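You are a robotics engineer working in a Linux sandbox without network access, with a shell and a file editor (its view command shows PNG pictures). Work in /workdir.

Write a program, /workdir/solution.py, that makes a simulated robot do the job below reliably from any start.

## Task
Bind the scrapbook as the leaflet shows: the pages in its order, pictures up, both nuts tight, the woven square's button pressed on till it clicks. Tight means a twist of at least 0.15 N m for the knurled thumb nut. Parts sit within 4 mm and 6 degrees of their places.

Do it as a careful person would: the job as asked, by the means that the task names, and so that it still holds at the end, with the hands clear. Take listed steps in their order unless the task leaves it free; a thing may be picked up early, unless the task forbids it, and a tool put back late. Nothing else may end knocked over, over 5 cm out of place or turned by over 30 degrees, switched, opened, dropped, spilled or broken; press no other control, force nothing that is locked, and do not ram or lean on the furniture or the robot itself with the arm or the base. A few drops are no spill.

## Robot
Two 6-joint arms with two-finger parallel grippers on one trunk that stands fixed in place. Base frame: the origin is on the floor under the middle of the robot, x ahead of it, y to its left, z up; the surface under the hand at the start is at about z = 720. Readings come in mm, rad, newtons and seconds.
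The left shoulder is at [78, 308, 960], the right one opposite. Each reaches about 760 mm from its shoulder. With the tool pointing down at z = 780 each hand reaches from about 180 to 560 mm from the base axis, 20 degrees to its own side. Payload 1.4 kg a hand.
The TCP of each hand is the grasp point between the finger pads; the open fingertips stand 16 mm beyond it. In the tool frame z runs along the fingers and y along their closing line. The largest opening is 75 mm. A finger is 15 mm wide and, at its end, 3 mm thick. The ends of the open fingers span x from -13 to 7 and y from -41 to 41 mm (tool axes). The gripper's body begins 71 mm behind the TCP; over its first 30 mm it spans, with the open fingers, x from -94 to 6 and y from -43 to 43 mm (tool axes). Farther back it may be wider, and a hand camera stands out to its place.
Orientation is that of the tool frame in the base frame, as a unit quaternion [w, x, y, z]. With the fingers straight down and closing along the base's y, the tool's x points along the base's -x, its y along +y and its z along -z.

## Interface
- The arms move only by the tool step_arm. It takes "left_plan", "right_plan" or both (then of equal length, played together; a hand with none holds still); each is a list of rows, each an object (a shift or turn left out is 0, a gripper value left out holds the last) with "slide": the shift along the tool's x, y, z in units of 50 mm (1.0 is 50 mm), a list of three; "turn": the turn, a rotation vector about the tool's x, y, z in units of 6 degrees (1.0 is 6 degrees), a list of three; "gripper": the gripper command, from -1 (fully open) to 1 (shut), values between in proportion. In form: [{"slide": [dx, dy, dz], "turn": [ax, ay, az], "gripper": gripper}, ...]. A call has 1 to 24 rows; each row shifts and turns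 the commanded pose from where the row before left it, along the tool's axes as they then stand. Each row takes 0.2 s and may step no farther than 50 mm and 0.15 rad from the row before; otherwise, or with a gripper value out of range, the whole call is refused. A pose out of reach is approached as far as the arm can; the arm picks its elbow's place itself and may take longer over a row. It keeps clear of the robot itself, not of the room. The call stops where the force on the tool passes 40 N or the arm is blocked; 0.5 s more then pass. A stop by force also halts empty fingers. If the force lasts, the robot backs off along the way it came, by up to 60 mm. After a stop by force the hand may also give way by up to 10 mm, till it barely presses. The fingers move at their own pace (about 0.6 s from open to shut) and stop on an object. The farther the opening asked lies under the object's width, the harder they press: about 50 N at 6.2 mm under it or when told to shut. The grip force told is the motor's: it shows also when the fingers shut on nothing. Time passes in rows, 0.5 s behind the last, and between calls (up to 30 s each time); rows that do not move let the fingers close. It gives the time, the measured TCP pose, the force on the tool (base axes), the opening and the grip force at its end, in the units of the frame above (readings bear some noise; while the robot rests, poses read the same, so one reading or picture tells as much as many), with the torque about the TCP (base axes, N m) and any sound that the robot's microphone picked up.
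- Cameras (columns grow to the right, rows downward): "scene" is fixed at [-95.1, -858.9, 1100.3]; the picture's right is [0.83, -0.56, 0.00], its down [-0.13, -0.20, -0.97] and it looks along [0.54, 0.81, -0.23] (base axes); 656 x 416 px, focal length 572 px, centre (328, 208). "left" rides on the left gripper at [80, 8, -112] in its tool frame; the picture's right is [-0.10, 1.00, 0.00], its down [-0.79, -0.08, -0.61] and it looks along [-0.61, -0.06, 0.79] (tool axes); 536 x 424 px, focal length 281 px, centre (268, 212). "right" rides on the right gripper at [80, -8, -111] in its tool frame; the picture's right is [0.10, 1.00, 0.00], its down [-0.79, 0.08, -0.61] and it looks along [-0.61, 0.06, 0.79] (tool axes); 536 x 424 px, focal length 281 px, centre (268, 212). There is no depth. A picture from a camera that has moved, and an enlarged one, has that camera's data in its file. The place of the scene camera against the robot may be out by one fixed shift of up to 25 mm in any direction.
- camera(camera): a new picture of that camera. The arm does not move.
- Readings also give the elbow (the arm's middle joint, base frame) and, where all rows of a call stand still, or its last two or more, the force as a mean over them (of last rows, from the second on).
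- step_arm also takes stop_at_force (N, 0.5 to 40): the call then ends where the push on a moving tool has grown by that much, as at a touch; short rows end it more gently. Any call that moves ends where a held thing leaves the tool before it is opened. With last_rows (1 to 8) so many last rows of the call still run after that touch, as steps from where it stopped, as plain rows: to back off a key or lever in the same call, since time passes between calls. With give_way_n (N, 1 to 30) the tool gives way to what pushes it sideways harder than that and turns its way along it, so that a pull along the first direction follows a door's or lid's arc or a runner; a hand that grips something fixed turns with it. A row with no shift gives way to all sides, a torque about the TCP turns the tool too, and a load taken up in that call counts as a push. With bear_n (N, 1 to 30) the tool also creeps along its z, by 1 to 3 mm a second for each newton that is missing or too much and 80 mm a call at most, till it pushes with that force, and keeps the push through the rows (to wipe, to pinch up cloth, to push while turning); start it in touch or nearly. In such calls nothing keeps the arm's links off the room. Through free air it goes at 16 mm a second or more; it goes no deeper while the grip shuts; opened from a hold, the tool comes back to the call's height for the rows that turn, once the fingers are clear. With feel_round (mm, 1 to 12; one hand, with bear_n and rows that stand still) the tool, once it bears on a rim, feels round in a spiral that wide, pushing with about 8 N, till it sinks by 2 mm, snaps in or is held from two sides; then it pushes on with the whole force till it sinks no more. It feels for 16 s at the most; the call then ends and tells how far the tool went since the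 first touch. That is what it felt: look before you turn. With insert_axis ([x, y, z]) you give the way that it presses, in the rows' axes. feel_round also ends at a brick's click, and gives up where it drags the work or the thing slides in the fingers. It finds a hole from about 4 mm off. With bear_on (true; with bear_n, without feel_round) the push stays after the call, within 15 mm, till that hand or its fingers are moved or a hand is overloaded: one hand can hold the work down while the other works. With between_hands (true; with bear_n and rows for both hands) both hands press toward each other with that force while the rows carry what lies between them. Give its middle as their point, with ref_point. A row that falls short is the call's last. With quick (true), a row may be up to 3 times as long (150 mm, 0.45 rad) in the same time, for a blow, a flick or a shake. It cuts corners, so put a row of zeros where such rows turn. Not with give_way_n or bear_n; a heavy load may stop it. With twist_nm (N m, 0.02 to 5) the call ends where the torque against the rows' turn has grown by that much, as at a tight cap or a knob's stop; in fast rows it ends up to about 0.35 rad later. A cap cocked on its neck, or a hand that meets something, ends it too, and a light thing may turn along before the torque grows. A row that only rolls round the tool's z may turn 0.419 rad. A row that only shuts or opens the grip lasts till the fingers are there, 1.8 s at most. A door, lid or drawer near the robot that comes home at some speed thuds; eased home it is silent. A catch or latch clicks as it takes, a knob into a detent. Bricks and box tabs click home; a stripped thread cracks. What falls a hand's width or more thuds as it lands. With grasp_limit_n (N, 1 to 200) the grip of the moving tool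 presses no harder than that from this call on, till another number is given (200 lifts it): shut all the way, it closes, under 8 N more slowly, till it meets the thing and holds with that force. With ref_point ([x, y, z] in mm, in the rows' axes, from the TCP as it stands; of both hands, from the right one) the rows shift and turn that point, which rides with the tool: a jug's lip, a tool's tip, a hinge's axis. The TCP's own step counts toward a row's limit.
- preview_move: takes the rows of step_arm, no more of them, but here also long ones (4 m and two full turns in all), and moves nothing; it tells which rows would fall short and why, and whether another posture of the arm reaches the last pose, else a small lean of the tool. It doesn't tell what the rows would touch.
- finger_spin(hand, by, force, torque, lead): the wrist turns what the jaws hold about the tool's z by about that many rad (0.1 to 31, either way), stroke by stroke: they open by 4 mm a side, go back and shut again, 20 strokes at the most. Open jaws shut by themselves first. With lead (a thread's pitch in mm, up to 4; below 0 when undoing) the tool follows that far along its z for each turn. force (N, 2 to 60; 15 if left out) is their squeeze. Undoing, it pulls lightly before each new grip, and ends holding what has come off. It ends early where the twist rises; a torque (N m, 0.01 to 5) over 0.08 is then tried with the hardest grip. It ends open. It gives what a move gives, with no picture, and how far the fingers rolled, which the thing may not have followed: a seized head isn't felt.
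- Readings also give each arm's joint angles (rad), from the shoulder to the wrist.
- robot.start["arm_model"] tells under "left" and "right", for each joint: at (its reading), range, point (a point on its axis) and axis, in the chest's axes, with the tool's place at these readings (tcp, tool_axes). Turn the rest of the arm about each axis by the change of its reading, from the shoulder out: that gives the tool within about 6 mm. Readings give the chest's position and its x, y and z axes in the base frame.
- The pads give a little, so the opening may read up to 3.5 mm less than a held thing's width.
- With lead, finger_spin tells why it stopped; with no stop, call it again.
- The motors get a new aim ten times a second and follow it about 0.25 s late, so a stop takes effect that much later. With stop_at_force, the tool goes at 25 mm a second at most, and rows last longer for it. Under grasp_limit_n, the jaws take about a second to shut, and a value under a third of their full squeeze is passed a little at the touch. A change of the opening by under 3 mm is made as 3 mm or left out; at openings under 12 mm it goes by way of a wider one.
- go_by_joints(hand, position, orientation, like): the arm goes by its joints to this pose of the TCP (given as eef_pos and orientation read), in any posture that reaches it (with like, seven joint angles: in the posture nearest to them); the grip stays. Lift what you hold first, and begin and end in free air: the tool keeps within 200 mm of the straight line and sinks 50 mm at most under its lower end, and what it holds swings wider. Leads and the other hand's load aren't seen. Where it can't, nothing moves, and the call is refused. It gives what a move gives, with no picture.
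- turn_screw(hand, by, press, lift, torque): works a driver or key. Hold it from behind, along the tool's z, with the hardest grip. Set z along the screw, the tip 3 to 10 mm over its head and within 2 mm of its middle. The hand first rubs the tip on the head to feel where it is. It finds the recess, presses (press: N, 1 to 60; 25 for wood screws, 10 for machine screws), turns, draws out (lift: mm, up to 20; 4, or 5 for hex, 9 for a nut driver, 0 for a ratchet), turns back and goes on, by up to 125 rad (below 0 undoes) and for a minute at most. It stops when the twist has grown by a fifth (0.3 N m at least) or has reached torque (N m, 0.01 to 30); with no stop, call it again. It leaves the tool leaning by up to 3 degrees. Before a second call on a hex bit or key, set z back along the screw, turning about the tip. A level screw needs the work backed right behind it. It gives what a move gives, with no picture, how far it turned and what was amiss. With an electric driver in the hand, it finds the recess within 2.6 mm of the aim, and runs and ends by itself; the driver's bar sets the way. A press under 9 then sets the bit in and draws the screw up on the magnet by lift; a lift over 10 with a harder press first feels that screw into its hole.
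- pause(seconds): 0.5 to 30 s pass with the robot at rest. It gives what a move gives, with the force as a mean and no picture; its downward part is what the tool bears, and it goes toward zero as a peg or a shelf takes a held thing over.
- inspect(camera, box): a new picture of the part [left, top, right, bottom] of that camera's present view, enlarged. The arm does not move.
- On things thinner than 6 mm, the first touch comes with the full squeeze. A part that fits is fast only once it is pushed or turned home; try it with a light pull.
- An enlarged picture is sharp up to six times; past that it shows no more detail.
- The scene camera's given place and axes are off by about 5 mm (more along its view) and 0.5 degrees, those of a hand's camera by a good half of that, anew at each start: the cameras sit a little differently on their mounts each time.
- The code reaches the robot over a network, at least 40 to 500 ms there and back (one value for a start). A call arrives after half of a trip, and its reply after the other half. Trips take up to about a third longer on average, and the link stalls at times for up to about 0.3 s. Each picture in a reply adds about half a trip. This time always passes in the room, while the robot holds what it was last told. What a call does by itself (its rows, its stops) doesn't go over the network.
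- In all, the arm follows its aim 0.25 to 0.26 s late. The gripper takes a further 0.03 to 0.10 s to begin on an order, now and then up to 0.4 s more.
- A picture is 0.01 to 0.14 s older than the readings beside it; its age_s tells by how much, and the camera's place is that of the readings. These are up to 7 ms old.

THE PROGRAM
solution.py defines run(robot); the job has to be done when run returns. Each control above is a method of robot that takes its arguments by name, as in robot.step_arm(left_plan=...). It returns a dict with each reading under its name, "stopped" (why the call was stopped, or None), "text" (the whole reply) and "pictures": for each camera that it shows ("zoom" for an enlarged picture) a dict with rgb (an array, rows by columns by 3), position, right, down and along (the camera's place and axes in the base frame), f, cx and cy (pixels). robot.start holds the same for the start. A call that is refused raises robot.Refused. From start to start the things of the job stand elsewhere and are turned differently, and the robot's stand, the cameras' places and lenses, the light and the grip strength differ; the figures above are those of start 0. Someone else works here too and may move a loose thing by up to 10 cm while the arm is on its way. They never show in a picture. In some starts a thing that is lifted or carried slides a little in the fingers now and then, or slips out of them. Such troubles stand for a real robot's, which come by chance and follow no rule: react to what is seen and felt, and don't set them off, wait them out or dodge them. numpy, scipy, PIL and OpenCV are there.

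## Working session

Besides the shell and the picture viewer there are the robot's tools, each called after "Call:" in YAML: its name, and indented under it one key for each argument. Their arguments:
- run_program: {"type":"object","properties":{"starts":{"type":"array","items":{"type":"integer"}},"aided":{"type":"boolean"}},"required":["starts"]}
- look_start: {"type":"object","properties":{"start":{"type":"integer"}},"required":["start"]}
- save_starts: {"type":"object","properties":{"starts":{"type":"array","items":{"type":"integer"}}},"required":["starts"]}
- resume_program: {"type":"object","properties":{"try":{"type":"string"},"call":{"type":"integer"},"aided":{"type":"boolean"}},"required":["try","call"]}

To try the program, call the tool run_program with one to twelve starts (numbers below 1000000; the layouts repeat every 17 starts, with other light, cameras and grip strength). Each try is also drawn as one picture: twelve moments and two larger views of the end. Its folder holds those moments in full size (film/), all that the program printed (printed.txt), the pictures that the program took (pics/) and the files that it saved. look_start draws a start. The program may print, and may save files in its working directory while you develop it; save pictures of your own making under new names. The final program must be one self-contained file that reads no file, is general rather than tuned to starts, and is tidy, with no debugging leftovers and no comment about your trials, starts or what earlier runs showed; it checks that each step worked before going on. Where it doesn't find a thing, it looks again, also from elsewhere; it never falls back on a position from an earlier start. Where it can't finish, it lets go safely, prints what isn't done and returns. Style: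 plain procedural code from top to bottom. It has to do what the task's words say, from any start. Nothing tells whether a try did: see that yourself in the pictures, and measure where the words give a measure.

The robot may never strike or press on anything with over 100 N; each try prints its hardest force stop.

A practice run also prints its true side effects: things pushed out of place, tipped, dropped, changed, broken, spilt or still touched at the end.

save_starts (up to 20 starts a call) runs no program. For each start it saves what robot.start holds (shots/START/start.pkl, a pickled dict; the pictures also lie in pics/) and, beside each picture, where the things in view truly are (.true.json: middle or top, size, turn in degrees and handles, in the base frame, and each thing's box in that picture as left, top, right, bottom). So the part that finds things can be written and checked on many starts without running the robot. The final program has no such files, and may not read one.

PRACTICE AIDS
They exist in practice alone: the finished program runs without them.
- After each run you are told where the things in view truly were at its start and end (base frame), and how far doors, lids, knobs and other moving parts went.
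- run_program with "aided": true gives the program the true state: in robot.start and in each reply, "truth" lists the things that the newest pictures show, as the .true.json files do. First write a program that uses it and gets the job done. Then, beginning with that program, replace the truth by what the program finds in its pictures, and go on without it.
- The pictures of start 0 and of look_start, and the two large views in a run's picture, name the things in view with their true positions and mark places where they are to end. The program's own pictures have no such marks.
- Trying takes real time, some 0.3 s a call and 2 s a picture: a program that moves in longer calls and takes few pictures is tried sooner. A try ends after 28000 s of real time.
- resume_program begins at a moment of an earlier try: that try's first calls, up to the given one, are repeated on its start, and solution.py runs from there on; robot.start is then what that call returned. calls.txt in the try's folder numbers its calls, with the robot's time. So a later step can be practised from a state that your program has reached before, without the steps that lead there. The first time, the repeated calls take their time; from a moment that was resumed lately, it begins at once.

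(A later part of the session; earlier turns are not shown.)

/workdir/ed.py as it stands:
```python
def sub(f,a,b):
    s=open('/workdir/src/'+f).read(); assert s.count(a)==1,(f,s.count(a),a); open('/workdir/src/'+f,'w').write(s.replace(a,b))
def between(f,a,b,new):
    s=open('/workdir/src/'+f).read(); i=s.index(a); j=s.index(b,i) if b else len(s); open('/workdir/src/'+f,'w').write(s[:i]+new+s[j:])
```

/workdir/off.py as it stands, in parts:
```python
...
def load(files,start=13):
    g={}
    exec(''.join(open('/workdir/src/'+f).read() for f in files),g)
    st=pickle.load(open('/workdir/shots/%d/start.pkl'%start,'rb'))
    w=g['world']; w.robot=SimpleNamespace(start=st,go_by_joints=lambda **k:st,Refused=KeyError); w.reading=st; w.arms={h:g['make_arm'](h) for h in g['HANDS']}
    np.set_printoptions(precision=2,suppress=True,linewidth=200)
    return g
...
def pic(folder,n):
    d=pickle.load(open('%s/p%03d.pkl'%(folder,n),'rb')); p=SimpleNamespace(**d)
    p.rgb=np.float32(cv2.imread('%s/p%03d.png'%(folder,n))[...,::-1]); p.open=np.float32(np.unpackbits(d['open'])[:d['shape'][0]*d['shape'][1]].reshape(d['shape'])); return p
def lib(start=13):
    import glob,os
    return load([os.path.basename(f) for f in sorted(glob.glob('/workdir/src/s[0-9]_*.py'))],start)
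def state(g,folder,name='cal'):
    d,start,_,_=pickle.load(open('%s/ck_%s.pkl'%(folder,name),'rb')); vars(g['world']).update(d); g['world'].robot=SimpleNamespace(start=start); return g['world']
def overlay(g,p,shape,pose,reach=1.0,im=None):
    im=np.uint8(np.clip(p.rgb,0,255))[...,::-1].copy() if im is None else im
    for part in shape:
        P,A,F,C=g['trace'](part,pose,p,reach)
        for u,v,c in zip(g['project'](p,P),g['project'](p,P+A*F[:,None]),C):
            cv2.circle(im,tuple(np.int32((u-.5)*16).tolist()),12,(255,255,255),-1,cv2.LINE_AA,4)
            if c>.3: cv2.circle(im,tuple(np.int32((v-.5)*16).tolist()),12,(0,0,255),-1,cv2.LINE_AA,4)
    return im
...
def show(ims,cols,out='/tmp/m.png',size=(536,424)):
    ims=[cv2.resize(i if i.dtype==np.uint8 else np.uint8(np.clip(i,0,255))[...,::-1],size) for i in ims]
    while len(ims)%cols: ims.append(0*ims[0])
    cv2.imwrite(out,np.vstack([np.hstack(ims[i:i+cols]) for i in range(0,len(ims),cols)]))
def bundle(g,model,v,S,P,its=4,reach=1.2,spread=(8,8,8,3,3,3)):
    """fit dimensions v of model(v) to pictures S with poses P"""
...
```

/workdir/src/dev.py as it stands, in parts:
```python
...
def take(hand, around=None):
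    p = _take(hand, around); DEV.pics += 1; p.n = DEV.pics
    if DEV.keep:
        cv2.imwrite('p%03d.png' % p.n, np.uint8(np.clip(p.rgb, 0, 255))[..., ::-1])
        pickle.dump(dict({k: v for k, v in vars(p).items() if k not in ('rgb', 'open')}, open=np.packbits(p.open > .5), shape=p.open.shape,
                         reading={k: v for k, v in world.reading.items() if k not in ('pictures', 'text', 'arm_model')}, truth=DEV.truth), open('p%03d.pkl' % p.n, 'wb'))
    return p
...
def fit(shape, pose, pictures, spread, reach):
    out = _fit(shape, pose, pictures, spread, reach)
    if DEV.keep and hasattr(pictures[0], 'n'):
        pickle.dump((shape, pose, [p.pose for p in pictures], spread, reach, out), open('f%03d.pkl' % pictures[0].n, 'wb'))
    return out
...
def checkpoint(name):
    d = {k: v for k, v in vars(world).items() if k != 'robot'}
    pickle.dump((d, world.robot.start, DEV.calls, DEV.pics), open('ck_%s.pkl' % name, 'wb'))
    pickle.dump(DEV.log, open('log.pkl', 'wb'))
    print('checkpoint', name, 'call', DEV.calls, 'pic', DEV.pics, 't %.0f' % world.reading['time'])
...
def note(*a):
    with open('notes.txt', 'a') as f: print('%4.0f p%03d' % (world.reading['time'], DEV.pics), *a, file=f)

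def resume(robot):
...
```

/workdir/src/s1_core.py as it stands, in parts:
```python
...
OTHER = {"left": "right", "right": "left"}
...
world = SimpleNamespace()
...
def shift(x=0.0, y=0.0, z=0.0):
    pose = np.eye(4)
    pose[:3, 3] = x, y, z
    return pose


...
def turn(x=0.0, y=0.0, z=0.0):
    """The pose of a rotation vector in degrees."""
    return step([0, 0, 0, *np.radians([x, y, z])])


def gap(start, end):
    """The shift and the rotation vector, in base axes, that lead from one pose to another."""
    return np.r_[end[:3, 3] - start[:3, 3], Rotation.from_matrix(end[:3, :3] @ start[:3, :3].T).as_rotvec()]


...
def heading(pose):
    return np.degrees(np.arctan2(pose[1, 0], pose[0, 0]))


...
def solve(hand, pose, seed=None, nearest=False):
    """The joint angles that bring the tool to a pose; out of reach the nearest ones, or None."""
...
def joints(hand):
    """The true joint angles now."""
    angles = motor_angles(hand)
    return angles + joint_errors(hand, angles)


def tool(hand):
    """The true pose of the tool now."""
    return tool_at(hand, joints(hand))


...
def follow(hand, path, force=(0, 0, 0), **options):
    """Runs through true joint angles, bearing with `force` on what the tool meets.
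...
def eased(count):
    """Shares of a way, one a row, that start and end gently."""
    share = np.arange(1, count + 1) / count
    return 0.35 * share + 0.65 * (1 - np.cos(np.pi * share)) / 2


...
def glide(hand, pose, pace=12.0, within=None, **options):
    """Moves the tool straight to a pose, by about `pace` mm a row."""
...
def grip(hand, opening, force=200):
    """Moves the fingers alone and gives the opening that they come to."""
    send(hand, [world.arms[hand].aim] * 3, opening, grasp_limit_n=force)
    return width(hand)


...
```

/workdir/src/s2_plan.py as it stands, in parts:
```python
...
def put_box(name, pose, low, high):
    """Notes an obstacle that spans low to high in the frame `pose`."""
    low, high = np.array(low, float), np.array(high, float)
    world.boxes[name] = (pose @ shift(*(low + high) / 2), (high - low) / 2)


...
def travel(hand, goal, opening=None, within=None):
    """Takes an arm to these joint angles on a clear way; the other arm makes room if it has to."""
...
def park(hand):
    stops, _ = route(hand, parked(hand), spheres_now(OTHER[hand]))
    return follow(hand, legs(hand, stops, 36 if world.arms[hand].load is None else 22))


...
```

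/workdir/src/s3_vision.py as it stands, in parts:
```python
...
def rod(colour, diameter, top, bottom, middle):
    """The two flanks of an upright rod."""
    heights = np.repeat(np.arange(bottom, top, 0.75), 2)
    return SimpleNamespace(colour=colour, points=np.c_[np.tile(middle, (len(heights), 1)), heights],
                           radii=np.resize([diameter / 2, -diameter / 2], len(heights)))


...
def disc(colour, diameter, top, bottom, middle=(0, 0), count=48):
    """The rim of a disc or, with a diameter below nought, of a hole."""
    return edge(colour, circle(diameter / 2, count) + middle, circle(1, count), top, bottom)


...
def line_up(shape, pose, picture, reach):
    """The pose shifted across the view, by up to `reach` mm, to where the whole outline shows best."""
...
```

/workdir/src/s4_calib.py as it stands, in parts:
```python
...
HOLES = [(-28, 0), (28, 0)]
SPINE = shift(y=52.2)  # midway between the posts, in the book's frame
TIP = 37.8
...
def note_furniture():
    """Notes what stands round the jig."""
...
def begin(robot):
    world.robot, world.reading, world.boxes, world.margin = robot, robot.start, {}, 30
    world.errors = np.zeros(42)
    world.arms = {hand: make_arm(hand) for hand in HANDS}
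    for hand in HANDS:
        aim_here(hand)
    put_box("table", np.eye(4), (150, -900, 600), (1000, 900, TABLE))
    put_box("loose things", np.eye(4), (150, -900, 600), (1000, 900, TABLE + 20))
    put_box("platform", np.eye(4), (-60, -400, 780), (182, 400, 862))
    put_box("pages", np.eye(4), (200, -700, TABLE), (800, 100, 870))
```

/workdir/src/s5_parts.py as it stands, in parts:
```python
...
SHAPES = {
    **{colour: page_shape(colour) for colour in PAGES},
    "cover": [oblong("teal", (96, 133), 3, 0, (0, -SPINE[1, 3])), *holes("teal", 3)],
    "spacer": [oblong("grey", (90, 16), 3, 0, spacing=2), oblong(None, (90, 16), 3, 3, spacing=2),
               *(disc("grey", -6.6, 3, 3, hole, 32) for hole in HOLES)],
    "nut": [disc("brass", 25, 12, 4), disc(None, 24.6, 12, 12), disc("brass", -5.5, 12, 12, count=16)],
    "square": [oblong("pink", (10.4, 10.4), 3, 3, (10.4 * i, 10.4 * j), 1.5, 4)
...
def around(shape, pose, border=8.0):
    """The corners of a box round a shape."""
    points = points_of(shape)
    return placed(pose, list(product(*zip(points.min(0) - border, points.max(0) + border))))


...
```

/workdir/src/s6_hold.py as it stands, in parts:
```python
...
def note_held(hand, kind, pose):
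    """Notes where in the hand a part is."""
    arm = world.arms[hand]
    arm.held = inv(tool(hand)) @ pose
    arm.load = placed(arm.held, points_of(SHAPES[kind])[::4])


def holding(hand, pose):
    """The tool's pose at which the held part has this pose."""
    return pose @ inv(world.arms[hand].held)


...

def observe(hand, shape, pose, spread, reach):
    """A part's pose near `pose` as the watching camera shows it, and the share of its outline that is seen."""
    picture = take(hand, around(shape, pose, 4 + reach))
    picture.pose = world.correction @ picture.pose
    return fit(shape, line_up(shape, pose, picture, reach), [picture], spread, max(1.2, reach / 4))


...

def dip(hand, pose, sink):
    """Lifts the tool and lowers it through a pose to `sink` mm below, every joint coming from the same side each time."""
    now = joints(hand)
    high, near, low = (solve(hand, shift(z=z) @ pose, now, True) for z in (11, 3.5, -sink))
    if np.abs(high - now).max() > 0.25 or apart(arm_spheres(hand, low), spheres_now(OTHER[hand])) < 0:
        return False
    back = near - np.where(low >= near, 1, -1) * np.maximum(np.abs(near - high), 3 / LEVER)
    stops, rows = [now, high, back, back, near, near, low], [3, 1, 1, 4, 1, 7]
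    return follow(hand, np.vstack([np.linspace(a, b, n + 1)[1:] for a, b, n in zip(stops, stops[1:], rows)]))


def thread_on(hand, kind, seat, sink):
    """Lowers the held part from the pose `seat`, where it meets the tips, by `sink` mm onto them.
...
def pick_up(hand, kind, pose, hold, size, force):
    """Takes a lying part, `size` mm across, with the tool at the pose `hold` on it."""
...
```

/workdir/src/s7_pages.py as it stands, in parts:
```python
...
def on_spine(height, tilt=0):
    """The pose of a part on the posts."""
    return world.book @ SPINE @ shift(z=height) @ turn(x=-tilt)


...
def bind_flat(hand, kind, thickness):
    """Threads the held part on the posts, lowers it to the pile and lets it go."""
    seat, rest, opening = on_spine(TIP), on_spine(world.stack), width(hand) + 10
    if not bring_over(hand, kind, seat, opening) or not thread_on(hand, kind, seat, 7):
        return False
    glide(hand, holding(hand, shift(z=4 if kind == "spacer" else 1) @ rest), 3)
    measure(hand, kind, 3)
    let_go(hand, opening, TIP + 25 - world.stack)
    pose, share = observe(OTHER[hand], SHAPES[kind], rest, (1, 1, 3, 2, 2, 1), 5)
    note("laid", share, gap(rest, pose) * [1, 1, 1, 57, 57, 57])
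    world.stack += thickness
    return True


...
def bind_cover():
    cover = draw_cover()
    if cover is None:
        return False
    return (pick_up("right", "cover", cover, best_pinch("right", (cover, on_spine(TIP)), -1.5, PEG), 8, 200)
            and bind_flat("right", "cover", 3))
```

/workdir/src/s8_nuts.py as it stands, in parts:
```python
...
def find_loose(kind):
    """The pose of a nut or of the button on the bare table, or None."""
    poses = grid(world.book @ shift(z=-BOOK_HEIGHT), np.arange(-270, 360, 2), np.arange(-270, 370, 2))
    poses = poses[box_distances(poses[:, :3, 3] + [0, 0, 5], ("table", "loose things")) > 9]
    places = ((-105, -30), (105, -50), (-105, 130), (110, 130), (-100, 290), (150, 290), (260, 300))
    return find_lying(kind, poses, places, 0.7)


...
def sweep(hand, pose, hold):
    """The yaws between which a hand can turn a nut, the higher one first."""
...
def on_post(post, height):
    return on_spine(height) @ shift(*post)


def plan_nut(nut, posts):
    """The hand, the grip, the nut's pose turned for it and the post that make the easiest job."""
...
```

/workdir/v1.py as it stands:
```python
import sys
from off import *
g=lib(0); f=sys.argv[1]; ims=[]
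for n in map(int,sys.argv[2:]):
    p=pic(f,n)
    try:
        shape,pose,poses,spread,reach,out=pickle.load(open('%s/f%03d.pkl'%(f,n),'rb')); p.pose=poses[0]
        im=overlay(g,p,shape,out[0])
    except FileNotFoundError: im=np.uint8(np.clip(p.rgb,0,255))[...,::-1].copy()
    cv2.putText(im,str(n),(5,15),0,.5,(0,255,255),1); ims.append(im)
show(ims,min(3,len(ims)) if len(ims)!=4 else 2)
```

```bash
cd /workdir; d=$(ls -d runs/* | tail -1); echo $d; tail -n +17 $d/notes.txt | cut -c1-220
```

```text
runs/026_start0
1029 p158 laid 0.8341232227488151 [ 0.02  0.47 -1.56  0.1   0.39  0.13]
1034 p160 nut score 0.86 share 0.82 [-86.61 -70.85 -16.9   -0.01  -0.05   0.  ]
1034 p160 left (-28, 0) -60.7378110818174 45.0
1053 p162   near 0.80 [ 0.7   1.79 -0.76  0.    0.12 -0.  ]
1061 p162   grip 23.4 17.8 [-0.02 -0.16 -1.19]
1072 p165 watch right eye [ -33. -149.  216.] share 0.39 [-1.85  1.21  0.33  0.19 -0.02 -0.03]
1072 p165 -20 -130 True
1075 p168   seen 0.51 [-28.16   0.83  47.81   0.51   0.81 -20.11] moved [ 2.56 -0.78 -0.9 ]
1082 p168 dip [-3.03  1.01 -4.02  0.49  0.61 -0.31] w 22.4 F [-1.8, 1.8, 4.8] T [0.08, 0.06, -0.05] {}
1082 p171   seen 0.51 [-27.21   0.64  33.47   0.41   1.08 -20.31] moved [ 3.83 -0.38 -0.31]
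1086 p171 turn -27 [ -1.67   2.91  -3.92   0.31   0.22 -27.3 ] w 22.4 F [0.1, 0.0, 5.3] T [0.1, 0.06, 0.07] {}
1087 p171 turn -55 [ -2.11   2.62  -4.76   0.4    0.51 -54.75] w 22.4 F [-2.9, 2.5, 4.9] T [0.0, 0.0, 0.05] {}
1089 p171 turn -82 [ -0.91   2.76  -4.75   0.27   0.57 -82.05] w 22.4 F [-2.8, 4.5, 4.5] T [-0.04, 0.07, 0.05] {}
1092 p171 turn -110 [   0.2     2.49   -4.25    0.58    0.6  -109.66] w 22.4 F [-2.9, 2.7, 2.7] T [0.01, 0.08, 0.09] {}
1094 p173 ease [   1.96    2.76   -3.19    0.27    0.51 -109.6 ] w 22.4 F [0.1, -0.1, 0.9] T [0.09, -0.09, -0.01] {}
1096 p173 open [   0.95    1.85   -5.32    0.32    0.58 -109.78] w 36.4 F [-3.2, 2.2, 0.6] T [0.07, -0.04, 0.02] {}
1096 p174 nut 0.6923076923076923 [ 0.5  -2.55 -2.92 -0.1   0.28  0.  ]
1106 p174 shut [-1.4  -0.58 -2.9   0.05  0.16 -0.33] w 24.2 F [0.6, -1.2, -0.1] T [-0.02, -0.04, 0.0] {}
1108 p174 turn -27 [ -0.19   1.03  -4.61   0.5   -0.29 -27.29] w 24.2 F [1.2, -1.4, 2.6] T [0.01, -0.02, 0.07] {}
1110 p174 turn -55 [ -0.35   1.45  -5.63   0.43   0.18 -54.99] w 24.2 F [-2.0, 2.4, 3.4] T [-0.05, -0.03, 0.05] {}
1112 p174 turn -82 [  0.03   1.48  -5.13   0.3    0.18 -82.36] w 24.2 F [-3.0, 1.5, 3.4] T [0.0, -0.1, 0.09] {}
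1114 p174 turn -110 [  -0.19    1.79   -5.35    0.55    0.43 -109.72] w 24.2 F [-4.0, 2.6, 3.1] T [-0.02, -0.03, 0.03] {}
1117 p176 open [  -1.87    3.41  -12.35    0.38    1.02 -110.03] w 36.1 F [-1.4, 0.7, 0.3] T [0.01, -0.01, 0.03] {}
1117 p177 nut 0.6310679611650486 [ 0.5  -2.56 -3.03 -0.19  0.19 -0.  ]
1127 p177 shut [-0.71 -0.8  -3.19 -0.2  -0.11  0.21] w 23.4 F [-0.7, 1.5, 1.0] T [0.0, 0.0, -0.01] {}
1129 p177 turn -27 [  0.48   0.17  -3.7    0.11  -0.38 -27.33] w 23.4 F [0.2, -1.3, 2.3] T [0.03, -0.04, 0.08] {}
1131 p177 turn -55 [ -0.11   0.48  -4.71  -0.16   0.06 -54.82] w 23.1 F [-2.7, 2.0, 4.5] T [-0.05, -0.01, 0.1] {}
1133 p177 turn -82 [ -1.41  -0.22  -4.96  -0.11   0.42 -82.25] w 23.1 F [-4.0, 3.7, 4.0] T [-0.07, -0.03, 0.03] {}
1136 p177 turn -110 [  -0.41    0.56   -4.69    0.02    0.27 -109.93] w 22.6 F [-3.3, 2.5, 3.9] T [-0.03, -0.04, 0.06] {}
1139 p179 open [   0.52    2.35   -6.37    0.79    0.53 -110.06] w 35.6 F [-1.6, 0.8, 0.7] T [-0.01, 0.03, 0.0] {}
1139 p180 nut 0.6410256410256411 [ 0.91 -2.49 -3.27 -0.13  0.24  0.  ]
1148 p180 shut [-0.47 -0.48 -4.9   0.09  0.1   0.2 ] w 24.2 F [-0.7, 1.7, 0.8] T [-0.05, -0.01, -0.01] {}
1150 p180 turn -27 [  0.66   0.37  -5.5    0.28  -0.47 -27.1 ] w 24.2 F [1.5, -3.6, 2.3] T [-0.03, -0.01, 0.07] {}
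1152 p180 turn -55 [ -0.45   0.33  -6.55   0.22   0.11 -54.83] w 24.2 F [-4.1, 2.4, 5.4] T [-0.1, -0.04, 0.05] {}
1154 p180 turn -82 [ -0.66   0.3   -6.44   0.04   0.34 -82.37] w 24.2 F [-1.3, 2.4, 3.9] T [-0.01, -0.01, 0.07] {}
1156 p180 turn -110 [  -1.02    0.83   -6.2     0.      0.46 -109.82] w 24.2 F [-4.9, 2.5, 2.9] T [-0.04, 0.01, 0.05] {}
1159 p182 open [  -2.3     2.5   -12.47   -0.3     1.   -110.02] w 36.1 F [-1.4, 0.9, 0.5] T [-0.02, 0.05, 0.06] {}
1159 p183 nut 0.625 [ 0.98 -2.83 -3.29 -0.23  0.18 -0.  ]
1169 p183 shut [ 0.01 -1.31 -3.01 -0.13  0.09  0.09] w 23.7 F [-1.3, 2.6, 0.7] T [-0.04, 0.01, -0.04] {}
1171 p183 turn -27 [ -0.08  -1.22  -3.71  -0.09  -0.61 -27.51] w 23.4 F [0.5, -0.8, 1.3] T [-0.05, -0.02, 0.04] {}
1173 p183 turn -55 [  0.34  -0.18  -4.52   0.13  -0.04 -54.98] w 23.4 F [-2.2, 2.4, 3.2] T [-0.04, -0.02, 0.06] {}
1175 p183 turn -82 [ -0.44  -0.33  -4.71  -0.18  -0.02 -82.31] w 23.4 F [-1.8, 1.7, 3.9] T [0.02, -0.03, 0.07] {}
1177 p183 turn -110 [  -1.2     0.84   -4.57   -0.01    0.1  -109.98] w 23.4 F [-5.4, 3.5, 4.0] T [0.01, -0.02, 0.04] {}
1180 p185 open [  -0.2     1.48   -5.75    0.58    0.32 -109.95] w 36.4 F [-0.3, 0.7, 1.6] T [-0.05, 0.04, 0.0] {}
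1180 p186 nut 0.64 [ 1.07 -2.85 -3.52 -0.15  0.17 -0.  ]
1190 p186 shut [-0.41 -1.05 -3.29 -0.32 -0.14  0.16] w 23.9 F [-0.1, 2.5, 1.6] T [-0.06, 0.02, -0.09] {}
1192 p186 turn -27 [  0.89   0.08  -4.78   0.22  -0.66 -27.4 ] w 22.9 F [1.0, -1.3, 3.3] T [0.02, -0.01, 0.02] {}
1194 p186 turn -55 [  0.53   0.29  -5.53   0.3   -0.12 -54.74] w 22.6 F [-1.4, 1.9, 3.2] T [0.0, -0.06, 0.07] {}
1196 p186 turn -82 [ -0.09   0.3   -5.36   0.3    0.18 -82.36] w 22.6 F [-1.8, 2.3, 2.8] T [-0.02, 0.01, 0.06] {}
1198 p186 turn -110 [  -1.3     0.55   -5.23    0.17    0.43 -109.86] w 22.6 F [-4.1, 1.9, 3.2] T [-0.01, 0.0, 0.04] {}
1201 p188 open [  -2.43    3.26  -11.87    0.35    1.28 -110.17] w 35.6 F [-1.6, 0.6, 1.1] T [-0.01, 0.02, 0.01] {}
1201 p189 nut 0.6944444444444444 [ 1.08 -2.99 -3.72 -0.18 -0.01 -0.  ]
1211 p189 shut [-0.82 -0.62 -3.61 -0.22  0.21  0.04] w 24.2 F [-1.1, 1.1, 0.9] T [-0.05, 0.01, -0.02] {}
```

```bash
cd /workdir; python3 v1.py runs/026_start0 162 163 166 167 168 169 170 171 174 176 188 189
```

```text
(no output)
```

View /tmp/m.png

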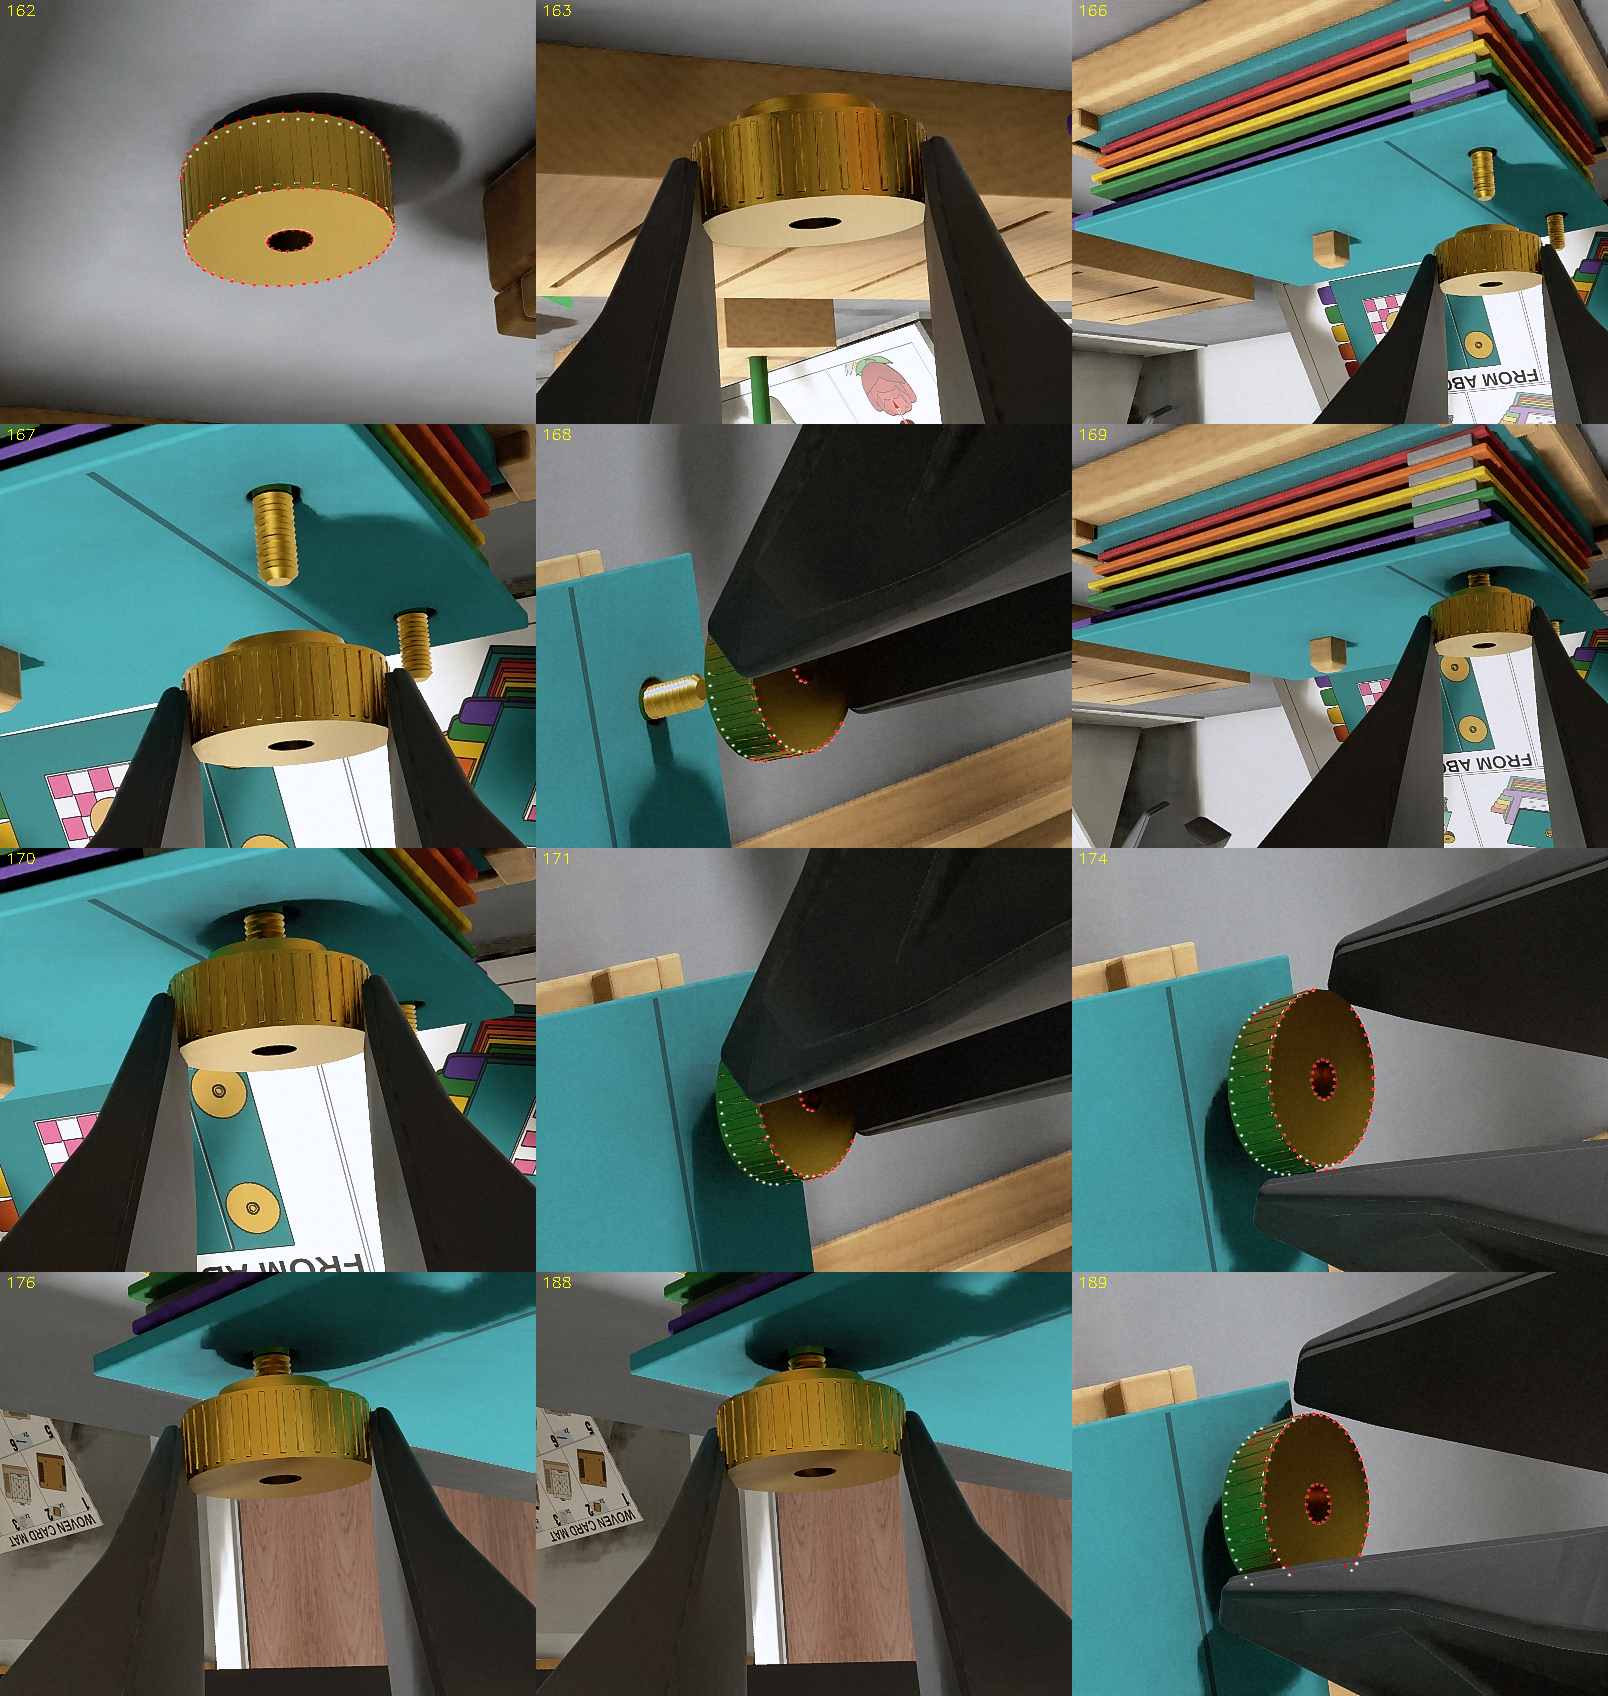

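```bash
cd /workdir
cat > x11.py <<'E'
from off import *
g=lib(0); globals().update(g); f='runs/026_start0'; w=state(g,f,'nutdip')
S=[pic(f,n) for n in (162,163,167,170,176,188)]
def model(v): return [disc(None,v[0],12,v[1]),disc(None,v[2],12,12),disc(None,-v[3],12,12,count=16)]
P=[]
for p in S:
    w.reading=p.reading; T=tool('left')@w.arms['left'].held
    if p.n==162: T=pickle.load(open(f+'/f162.pkl','rb'))[-1][0]
    sh=model([25,2.5,24.6,5.5]); T=line_up(sh,T,p,8); T,s=fit(sh,T,[p],(4,4,4,2,2,.1),2); P.append(T); print(p.n,s,gap(tool('left')@w.arms['left'].held,T)*[1,1,1,57,57,57])
def m2(v): return model([25,*v])
v=bundle(g,m2,[2.5,24.6,5.5],S,P,spread=(4,4,4,2,2,.1),reach=.8)
for p,T in zip(S,P):
    w.reading=p.reading; print((inv(tool('left'))@T)[:3,3])
ims=[overlay(g,p,m2(v)+[disc(None,16,2.5,0)],T) for p,T in zip(S,P)]
for n in (166,169):
    p=pic(f,n); cover=on_spine(25); sh=SHAPES['cover'][:1]
    T,s=fit(sh,line_up(sh,cover,p,6),[p],(3,3,3,.6,.6,.6),2); print(n,s,gap(cover,T)*[1,1,1,57,57,57])
    ims.append(overlay(g,p,sh+[rod(None,4.8,12,4.5,h) for h in HOLES],T))
    p=pic(f,n+1);ims.append(overlay(g,p,sh+[rod(None,4.8,12,4.5,h) for h in HOLES],T))
show(ims[:9],3)
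E
python3 x11.py
```

```text
162 0.8818897637795275 [  0.81  -0.49 -41.61  -0.27   0.1    0.12]
163 0.6792452830188679 [ 0.33  0.37 -1.33 -0.41  0.37  0.01]
167 0.7410714285714286 [ 1.13  0.59 -1.34 -0.47  0.05  0.  ]
170 0.7428571428571429 [ 0.68  0.17 -0.98 -0.5  -0.5   0.  ]
176 0.8 [ 0.28 -1.51 -1.07 -0.41  0.48  0.  ]
188 0.7663551401869159 [ 0.82 -1.36 -2.44 -0.26  0.2   0.  ]
[ 2.88 25.07  5.36] rms 0.064 share 0.83
[36.06  0.61 49.24]
[ 7.13  0.49 21.15]
[ 6.59  0.99 21.64]
[ 6.26  0.49 21.58]
[ 7.64  1.36 19.55]
[10.06  1.73 18.45]
166 0.8012422360248447 [ 1.07  2.01 -1.29 -0.21 -0.    0.42]
169 0.7948717948717948 [ 0.58  1.31 -0.95 -0.02  0.1  -0.25]
```

View /tmp/m.png

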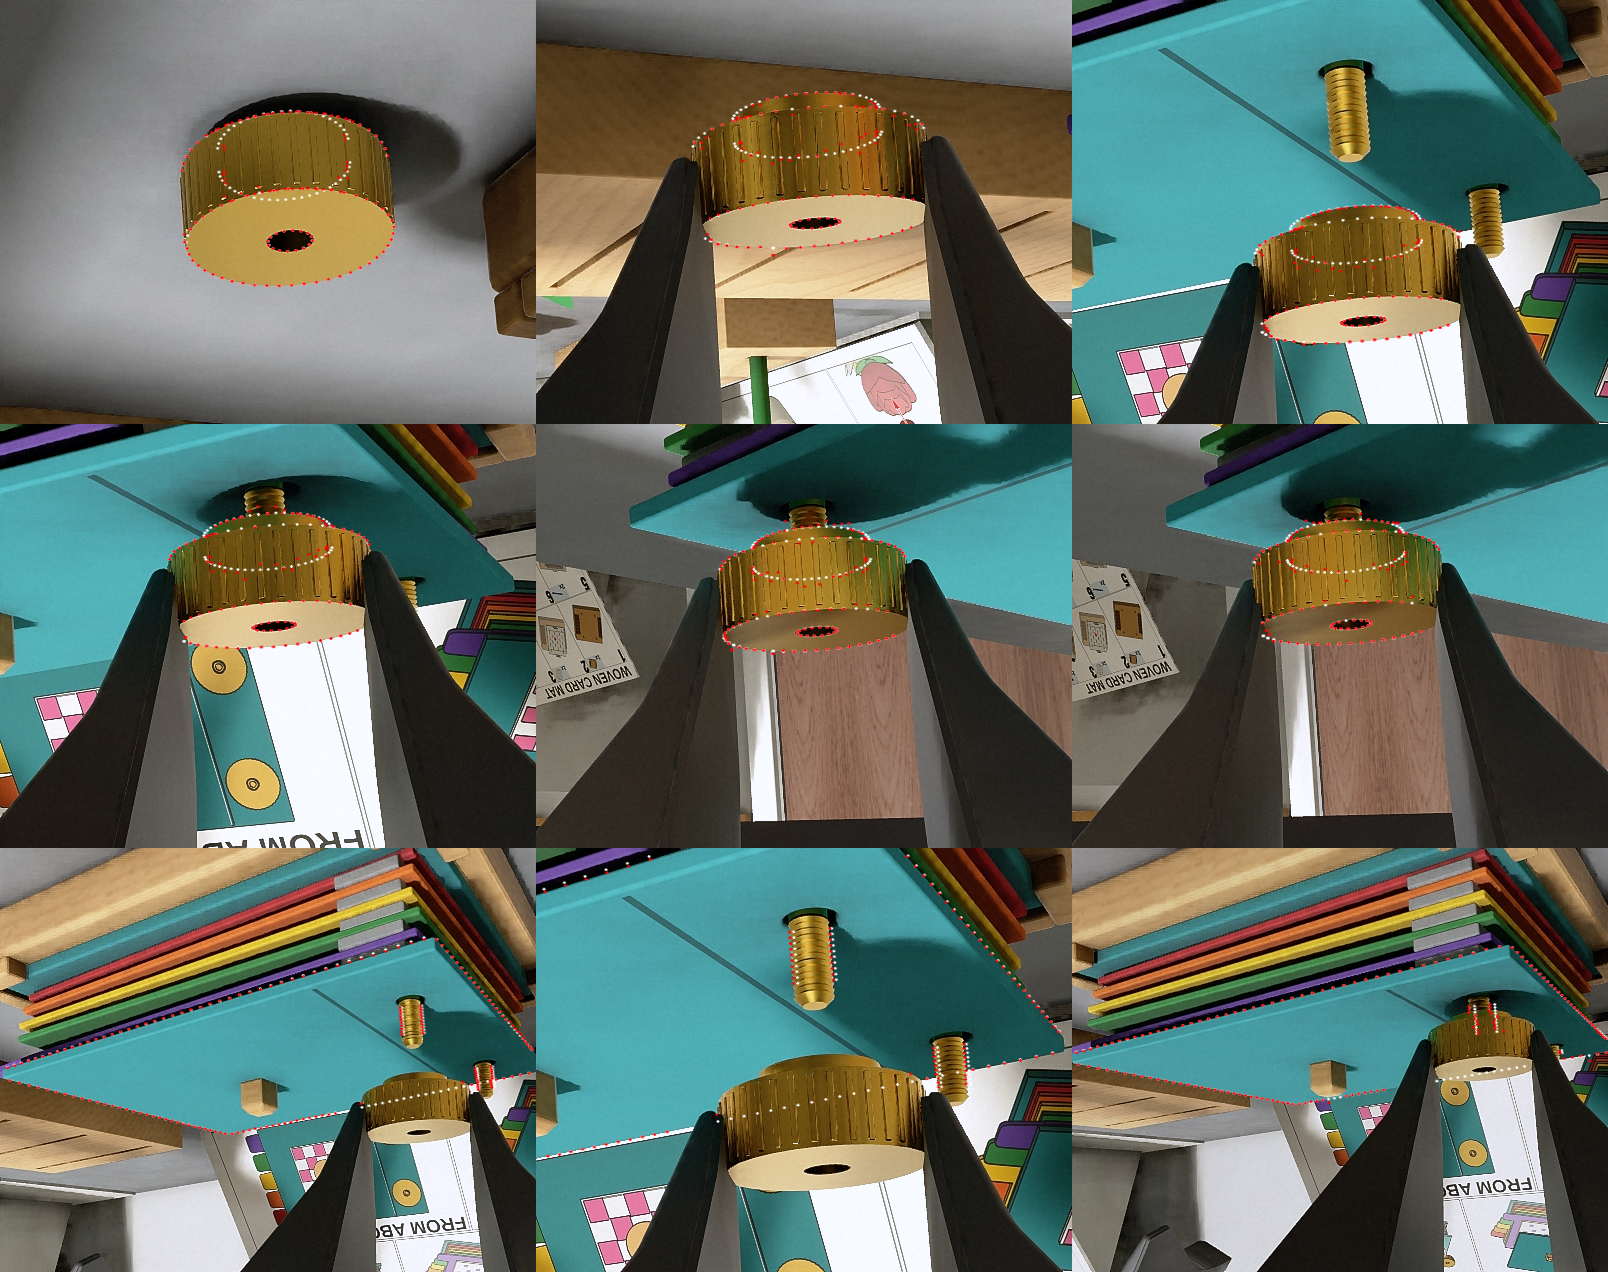

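```bash
cd /workdir; python3 - <<'E'
from ed import *
sub('s5_parts.py','''"nut": [disc("brass", 25, 12, 4), disc(None, 24.6, 12, 12), disc("brass", -5.5, 12, 12, count=16)],''',
'''"nut": [disc("brass", 25, 12, 3), disc(None, 25, 12, 3), disc(None, 25, 12, 12), disc("brass", -5.4, 12, 12, count=16)],''')
between('s6_hold.py','def observe(','def dip(','''def sight_cover(hand):
    """Finds, by the front cover on the book, how far the pose of a hand's camera is off."""
    shape = SHAPES["cover"][:1]
    picture = take(hand, around(shape, world.cover, 3))
    seen, share = fit(shape, line_up(shape, world.cover, picture, 7), [picture], (3, 3, 3, 0.6, 0.6, 0.6), 2)
    world.correction = world.cover @ inv(seen)
    note("  cover %.2f" % share, gap(world.cover, seen) * [1, 1, 1, 57, 57, 57])
    return share > 0.35


def observe(hand, shape, pose, spread, reach):
    """A part's pose near `pose` as the watching camera shows it, and the share of its outline that is seen."""
    picture = take(hand, around(shape, inv(world.correction) @ pose, 4 + reach))
    picture.pose = world.correction @ picture.pose
    return fit(shape, line_up(shape, pose, picture, reach), [picture], spread, max(1.2, reach / 4))


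def measure(hand, kind, reach):
    """The pose of the held part, or None: as the other hand's camera shows it or, over the front cover, its own.

    The part may have slid and turned between the pads, but it keeps flat to them.
    """
    held, eye = world.arms[hand].held, OTHER[hand] if world.cover is None else hand
    if eye == hand and not sight_cover(hand):
        return None
    spread = np.r_[2, 2, 2, 0.7 + 3 * np.abs(held[1, :3])]
    pose, share = observe(eye, SHAPES[kind], tool(hand) @ held, spread, reach)
    note("  seen %.2f" % share, gap(np.eye(4), inv(world.book @ SPINE) @ pose) * [1, 1, 1, 57.3, 57.3, 57.3], "moved", gap(tool(hand) @ world.arms[hand].held, pose)[:3])
    if share < 0.6:
        return None
    note_held(hand, kind, pose)
    return pose


''')
sub('s4_calib.py','''    world.errors = np.zeros(42)
''','''    world.errors, world.cover = np.zeros(42), None
''')
sub('s7_pages.py','''    note("laid", share, gap(rest, pose) * [1, 1, 1, 57, 57, 57])
''','''    note("laid", share, gap(rest, pose) * [1, 1, 1, 57, 57, 57])
    world.laid = pose
''')
s=open('src/s8_nuts.py').read()
s+='''

def swing(hand, nut, hold, start, end, **options):
    """Turns the hand round a nut's axis, from one yaw to another."""
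    path = [joints(hand)]
    for share in eased(int(abs(end - start) / 5.5) + 1):
        path.append(solve(hand, nut @ turn(z=start + share * (end - start)) @ hold, path[-1], True))
    return follow(hand, path[1:] + path[-1:], **options)


def twist(hand, nut):
    """The torque (N m) against a clockwise turn round the nut's axis, with the joints' friction in it."""
    lever = (tool(hand)[:3, 3] - nut[:3, 3]) / 1000
    return (np.cross(lever, world.reading[hand + "_contact_force"]) + world.reading[hand + "_torque"])[2]


def start_nut(hand, post, yaw):
    """Sets the held nut on a post."""
    seat = on_post(post, TIP) @ turn(z=yaw)
    over = solve(hand, holding(hand, shift(z=45) @ seat))
    if over is None or not travel(hand, over):
        return False
    take(hand)
    glide(hand, holding(hand, shift(z=20) @ seat), 6)
    if not sight_cover(hand):
        return False
    pose, share = observe(hand, [rod(None, 4.8, -1, -8, (0, 0))], seat, (0.7, 0.7, 0.01, 0.01, 0.01, 0.01), 2)
    note("post", share, gap(seat, pose)[:3])
    return thread_on(hand, "nut", shift(*gap(seat, pose)[:2]) @ seat if share > 0.3 else seat, 7)


def sight_nut(hand, nut):
    """A nut's pose near `nut` as a hand's camera has it, or None."""
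    world.correction = np.eye(4)
    pose, share = observe(hand, SHAPES["nut"], nut, (1.5, 1.5, 1.5, 1, 1, 0.01), 4)
    note("  nut %.2f" % share, gap(world.book @ SPINE, pose) * [1, 1, 1, 57, 57, 57])
    return shift(*pose[:3, 3]) @ turn(z=heading(world.book)) if share > 0.5 else None
'''
open('src/s8_nuts.py','w').write(s)
E
cat > src/t_nut.py <<'E'
def run(robot):
    resume(robot); world.cover = None
    world.boxes.pop('pages', None)
    if not bind_cover(): return
    world.cover = world.laid
    world.stack = 28
    note_furniture(); world.boxes.pop('pages'); put_box('book', world.book, (-48, -80, 0), (48, 67, 38))
    checkpoint('cover')
    nut = find_loose('nut')
    _, hand, hold, nut, post = plan_nut(nut, HOLES)
    note(hand, post, heading(nut), np.degrees(np.arccos(-hold[2, 2])))
    park(OTHER[hand])
    if not pick_up(hand, 'nut', nut, hold, 25, 20): return
    high, low = sweep(hand, on_post(post, 28), hold)
    if not start_nut(hand, post, high): return
    checkpoint('nuton')
    nut = tool(hand) @ world.arms[hand].held; nut = shift(*nut[:3, 3]) @ turn(z=heading(world.book))
    mine = inv(nut @ turn(z=high)) @ tool(hand); world.arms[hand].load = None
    forces = [15]; twists = []; tight = 0
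    for stroke in range(40):
        swing(hand, nut, mine, high, low, force=(0, 0, -2.5))
        r = world.reading; t = twist(hand, nut); twists.append(t)
        note('stroke', stroke, 'twist %.3f' % t, r[hand + '_gripper_force'], r[hand + '_contact_force'], r[hand + '_torque'], gap(nut @ turn(z=low) @ mine, tool(hand)) * [1, 1, 1, 57, 57, 57], [(k, v) for k, v in r.items() if not k.startswith(('left', 'right', 'chest', 'text', 'pict', 'truth', 'time')) and v])
        if stroke > 5 and t > np.median(twists) + 0.12:
            tight += 1
            if tight == 1: checkpoint('seated')
        follow(hand, [solve(hand, nut @ turn(z=low) @ mine, joints(hand), True)] * 3, opening=36)
        mine = hold
        swing(hand, nut, hold, low, high)
        seen = sight_nut(hand, nut)
        if seen is None or tight == 7: break
        nut = seen
        if stroke % 6 == 0: sight_cover(hand); note('height', (inv(world.cover) @ world.correction @ nut)[:3, 3])
        glide(hand, nut @ turn(z=high) @ hold, 3, within=1.5)
        grip(hand, 0, [15, 15, 10, 20, 25, 35, 200][tight])
    checkpoint('end')
E
./mk.sh t_nut.py
```

```text
(no output)
```

Call:
resume_program:
  try: "024_start0"
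  call: 411
  aided: true

```text
start 0: the program ran to its end; ended at 1131 s after 113 calls; force stops 0; side effects: sb nut0 is still touched; picture: runs/027_start0/film.png
truly, at the start (base frame, mm): red scrapbook page middle [466.0, -358.0, 797.0], turned 180.0 degrees; spine spacer middle [435.0, 170.0, 735.0], turned -91.0 degrees; orange scrapbook page middle [298.0, -358.0, 797.0], turned 180.0 degrees; spine spacer middle [435.0, 126.0, 735.0], turned -90.0 degrees; yellow scrapbook page middle [382.0, -358.0, 797.0], turned 180.0 degrees; spine spacer middle [435.0, 82.0, 735.0], turned -89.0 degrees; green scrapbook page middle [424.0, -358.0, 797.0], turned -180.0 degrees; spine spacer middle [435.0, 38.0, 735.0], turned -91.0 degrees; purple scrapbook page middle [340.0, -358.0, 797.0], turned -180.0 degrees; spine spacer middle [435.0, -6.0, 735.0], turned -90.0 degrees; scrapbook front cover middle [505.0, -358.0, 792.0], turned 180.0 degrees; woven square middle [320.0, 147.0, 737.0], turned -86.0 degrees; wooden button middle [560.0, 172.0, 725.0], turned -17.0 degrees; knurled thumb nut middle [311.0, -205.0, 726.0], turned 41.0 degrees; yellow bead middle [280.0, -563.0, 727.0], turned 0.0 degrees; yellow bead middle [280.0, -613.0, 727.0], turned 0.0 degrees
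truly, at the end (base frame, mm): red scrapbook page middle [396.0, -136.0, 745.0], turned -89.0 degrees; spine spacer middle [395.0, -76.0, 767.0], turned -91.0 degrees; orange scrapbook page middle [395.0, -136.0, 750.0], turned -90.0 degrees; spine spacer middle [395.0, -76.0, 748.0], turned -90.0 degrees; yellow scrapbook page middle [394.0, -137.0, 754.0], turned -89.0 degrees; spine spacer middle [394.0, -76.0, 753.0], turned -89.0 degrees; green scrapbook page middle [394.0, -136.0, 759.0], turned -90.0 degrees; spine spacer middle [396.0, -76.0, 762.0], turned -90.0 degrees; purple scrapbook page middle [396.0, -137.0, 764.0], turned -89.0 degrees; spine spacer middle [394.0, -76.0, 757.0], turned -89.0 degrees; scrapbook front cover middle [395.0, -128.0, 773.0], turned -90.0 degrees; woven square middle [320.0, 147.0, 737.0], turned -86.0 degrees; wooden button middle [560.0, 172.0, 725.0], turned -17.0 degrees; knurled thumb nut middle [367.0, -77.0, 783.0], turned 90.0 degrees; knurled thumb nut middle [476.0, -212.0, 726.0], turned -25.0 degrees; scrapbook back cover middle [395.0, -128.0, 759.0], turned -90.0 degrees
resume (np.float64(0.6057725364274121), '/workdir/runs/024_start0/ck_purple.pkl') 927.9
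checkpoint cover call 465 pic 158 t 1028
```

```bash
cd /workdir; d=$(ls -d runs/* | tail -1); echo $d; tail -n +17 $d/notes.txt | sed 's/  */ /g' | cut -c1-200
```

```text
runs/027_start0
1028 p158 laid 0.8246445497630331 [-0.9 0.65 1.18 1.68 0.27 0.16]
1033 p160 nut score 0.86 share 0.81 [-86.53 -70.84 -17.29 -0.01 -0.08 0. ]
1033 p160 left (-28, 0) -60.737816287802076 45.0
1051 p162 near 0.91 [-0.52 -0.48 -1.73 -0.03 0.12 -0. ]
1060 p162 grip 23.4 18.5 [1.21 0.4 0.75]
1069 p164 cover 0.85 [ 1.01 1.79 -0.7 -0.29 -0.18 0.16]
1069 p165 post 0.5714285714285714 [ 0.47 -0.65 1.49]
1072 p166 cover 0.78 [ 1.09 1.5 -0.83 -0.33 -0.17 -0.05]
1072 p167 seen 0.63 [-28.97 1.32 50.24 1.14 0.48 -20.12] moved [ 0.67 -0.2 1.72]
1072 p168 cover 0.79 [ 0.94 1.43 -0.86 -0.33 -0.17 -0.03]
1072 p169 seen 0.62 [-28.93 1.46 50.14 1.5 0.43 -20.12] moved [ 0.04 0.14 -0.1 ]
1079 p170 cover 0.78 [-0.93 0.71 -3.05 -1.5 -0.13 -0.14]
1079 p171 seen 0.62 [-27.71 -1.35 35.2 0.55 0.35 -20.19] moved [0.8 0.75 1.98]
1082 p172 cover 0.75 [ 0.2 2. -3.43 -1.46 -0.01 0.19]
1082 p173 seen 0.64 [-26.8 -1.68 34.84 0.76 0.19 -19.95] moved [-0.89 -1.32 0.25]
1082 p173 dip 0 [0. 0.] [0. 0. 0.] [-1.5 0.6 8.4]
1088 p174 cover 0.77 [ 0.88 1.67 0.61 -0.11 0.03 0.43]
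1088 p175 seen 0.65 [-30.65 -0.2 36.58 1.24 0.25 -20.49] moved [-0.49 1.07 -3.4 ]
1088 p175 dip 1 [0. 0.] [-0.56 0.84 -0.04] [-2.1 0.9 5.7]
1094 p176 cover 0.77 [0.96 2.69 0.66 0.36 0.07 0.13]
1094 p177 seen 0.62 [-30.26 -0.15 36.4 1.24 0.35 -20.26] moved [-0.54 -0.96 -0.29]
1094 p177 dip 2 [0. 0.] [1. 0.6 0.2] [-2.5 2.4 7.1]
1099 p178 cover 0.80 [1.17 4.41 0.89 0.42 0.11 0.05]
1099 p179 seen 0.63 [-30.25 -0.34 36.26 1.52 0.53 -20.23] moved [-0.67 -1.72 -0.24]
1099 p179 dip 3 [0.49 0.35] [2.37 0.33 0.33] [-4.4 3.2 8. ]
1105 p180 cover 0.79 [ 0.78 5.29 0.82 0.45 0.13 -0.08]
1105 p181 seen 0.62 [-30.21 -0.34 36.32 1.76 0.62 -20.15] moved [-0.14 -0.79 0.26]
1105 p181 dip 4 [-0.19 0.57] [3.98 0.34 0.45] [-3.6 2.9 9. ]
1111 p182 cover 0.79 [ 1.25 5.63 1.18 0.48 0.13 -0.1 ]
1111 p183 seen 0.62 [-29.99 -0.45 36.08 1.9 0.62 -20.16] moved [ 0.16 0.2 -0.23]
1114 p184 cover 0.79 [ 1.14 5.49 0.46 0.39 0.33 -0.27]
1114 p185 seen 0.64 [-29.61 -0.74 36.12 1.67 0.53 -20.1 ] moved [-0.23 -0.46 0.44]
1114 p185 dip 5 [-0.6 0. ] [5.23 0.45 0.52] [-4. 2.3 11.6]
1120 p186 cover 0.81 [ 1.15 4.89 1.12 0.45 0.12 -0.01]
1120 p187 seen 0.61 [-29.71 -0.51 36.11 1.87 0.54 -20.02] moved [ 0.09 0.65 -0.08]
1124 p188 cover 0.78 [ 1.02 5.32 0.71 0.44 0.34 -0.19]
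1124 p189 seen 0.63 [-29.67 -0.83 35.96 1.61 0.59 -20.22] moved [-0.11 -0.37 0.07]
1124 p189 dip 6 [-0.19 -0.57] [5.97 0.49 0.57] [-4.1 2. 11.2]
1129 p190 cover 0.81 [ 1.45 5.19 0.96 0.48 0.14 -0.13]
1129 p191 seen 0.60 [-29.61 -0.46 36.11 1.85 0.53 -20.15] moved [-0.11 0.01 0.03]
```

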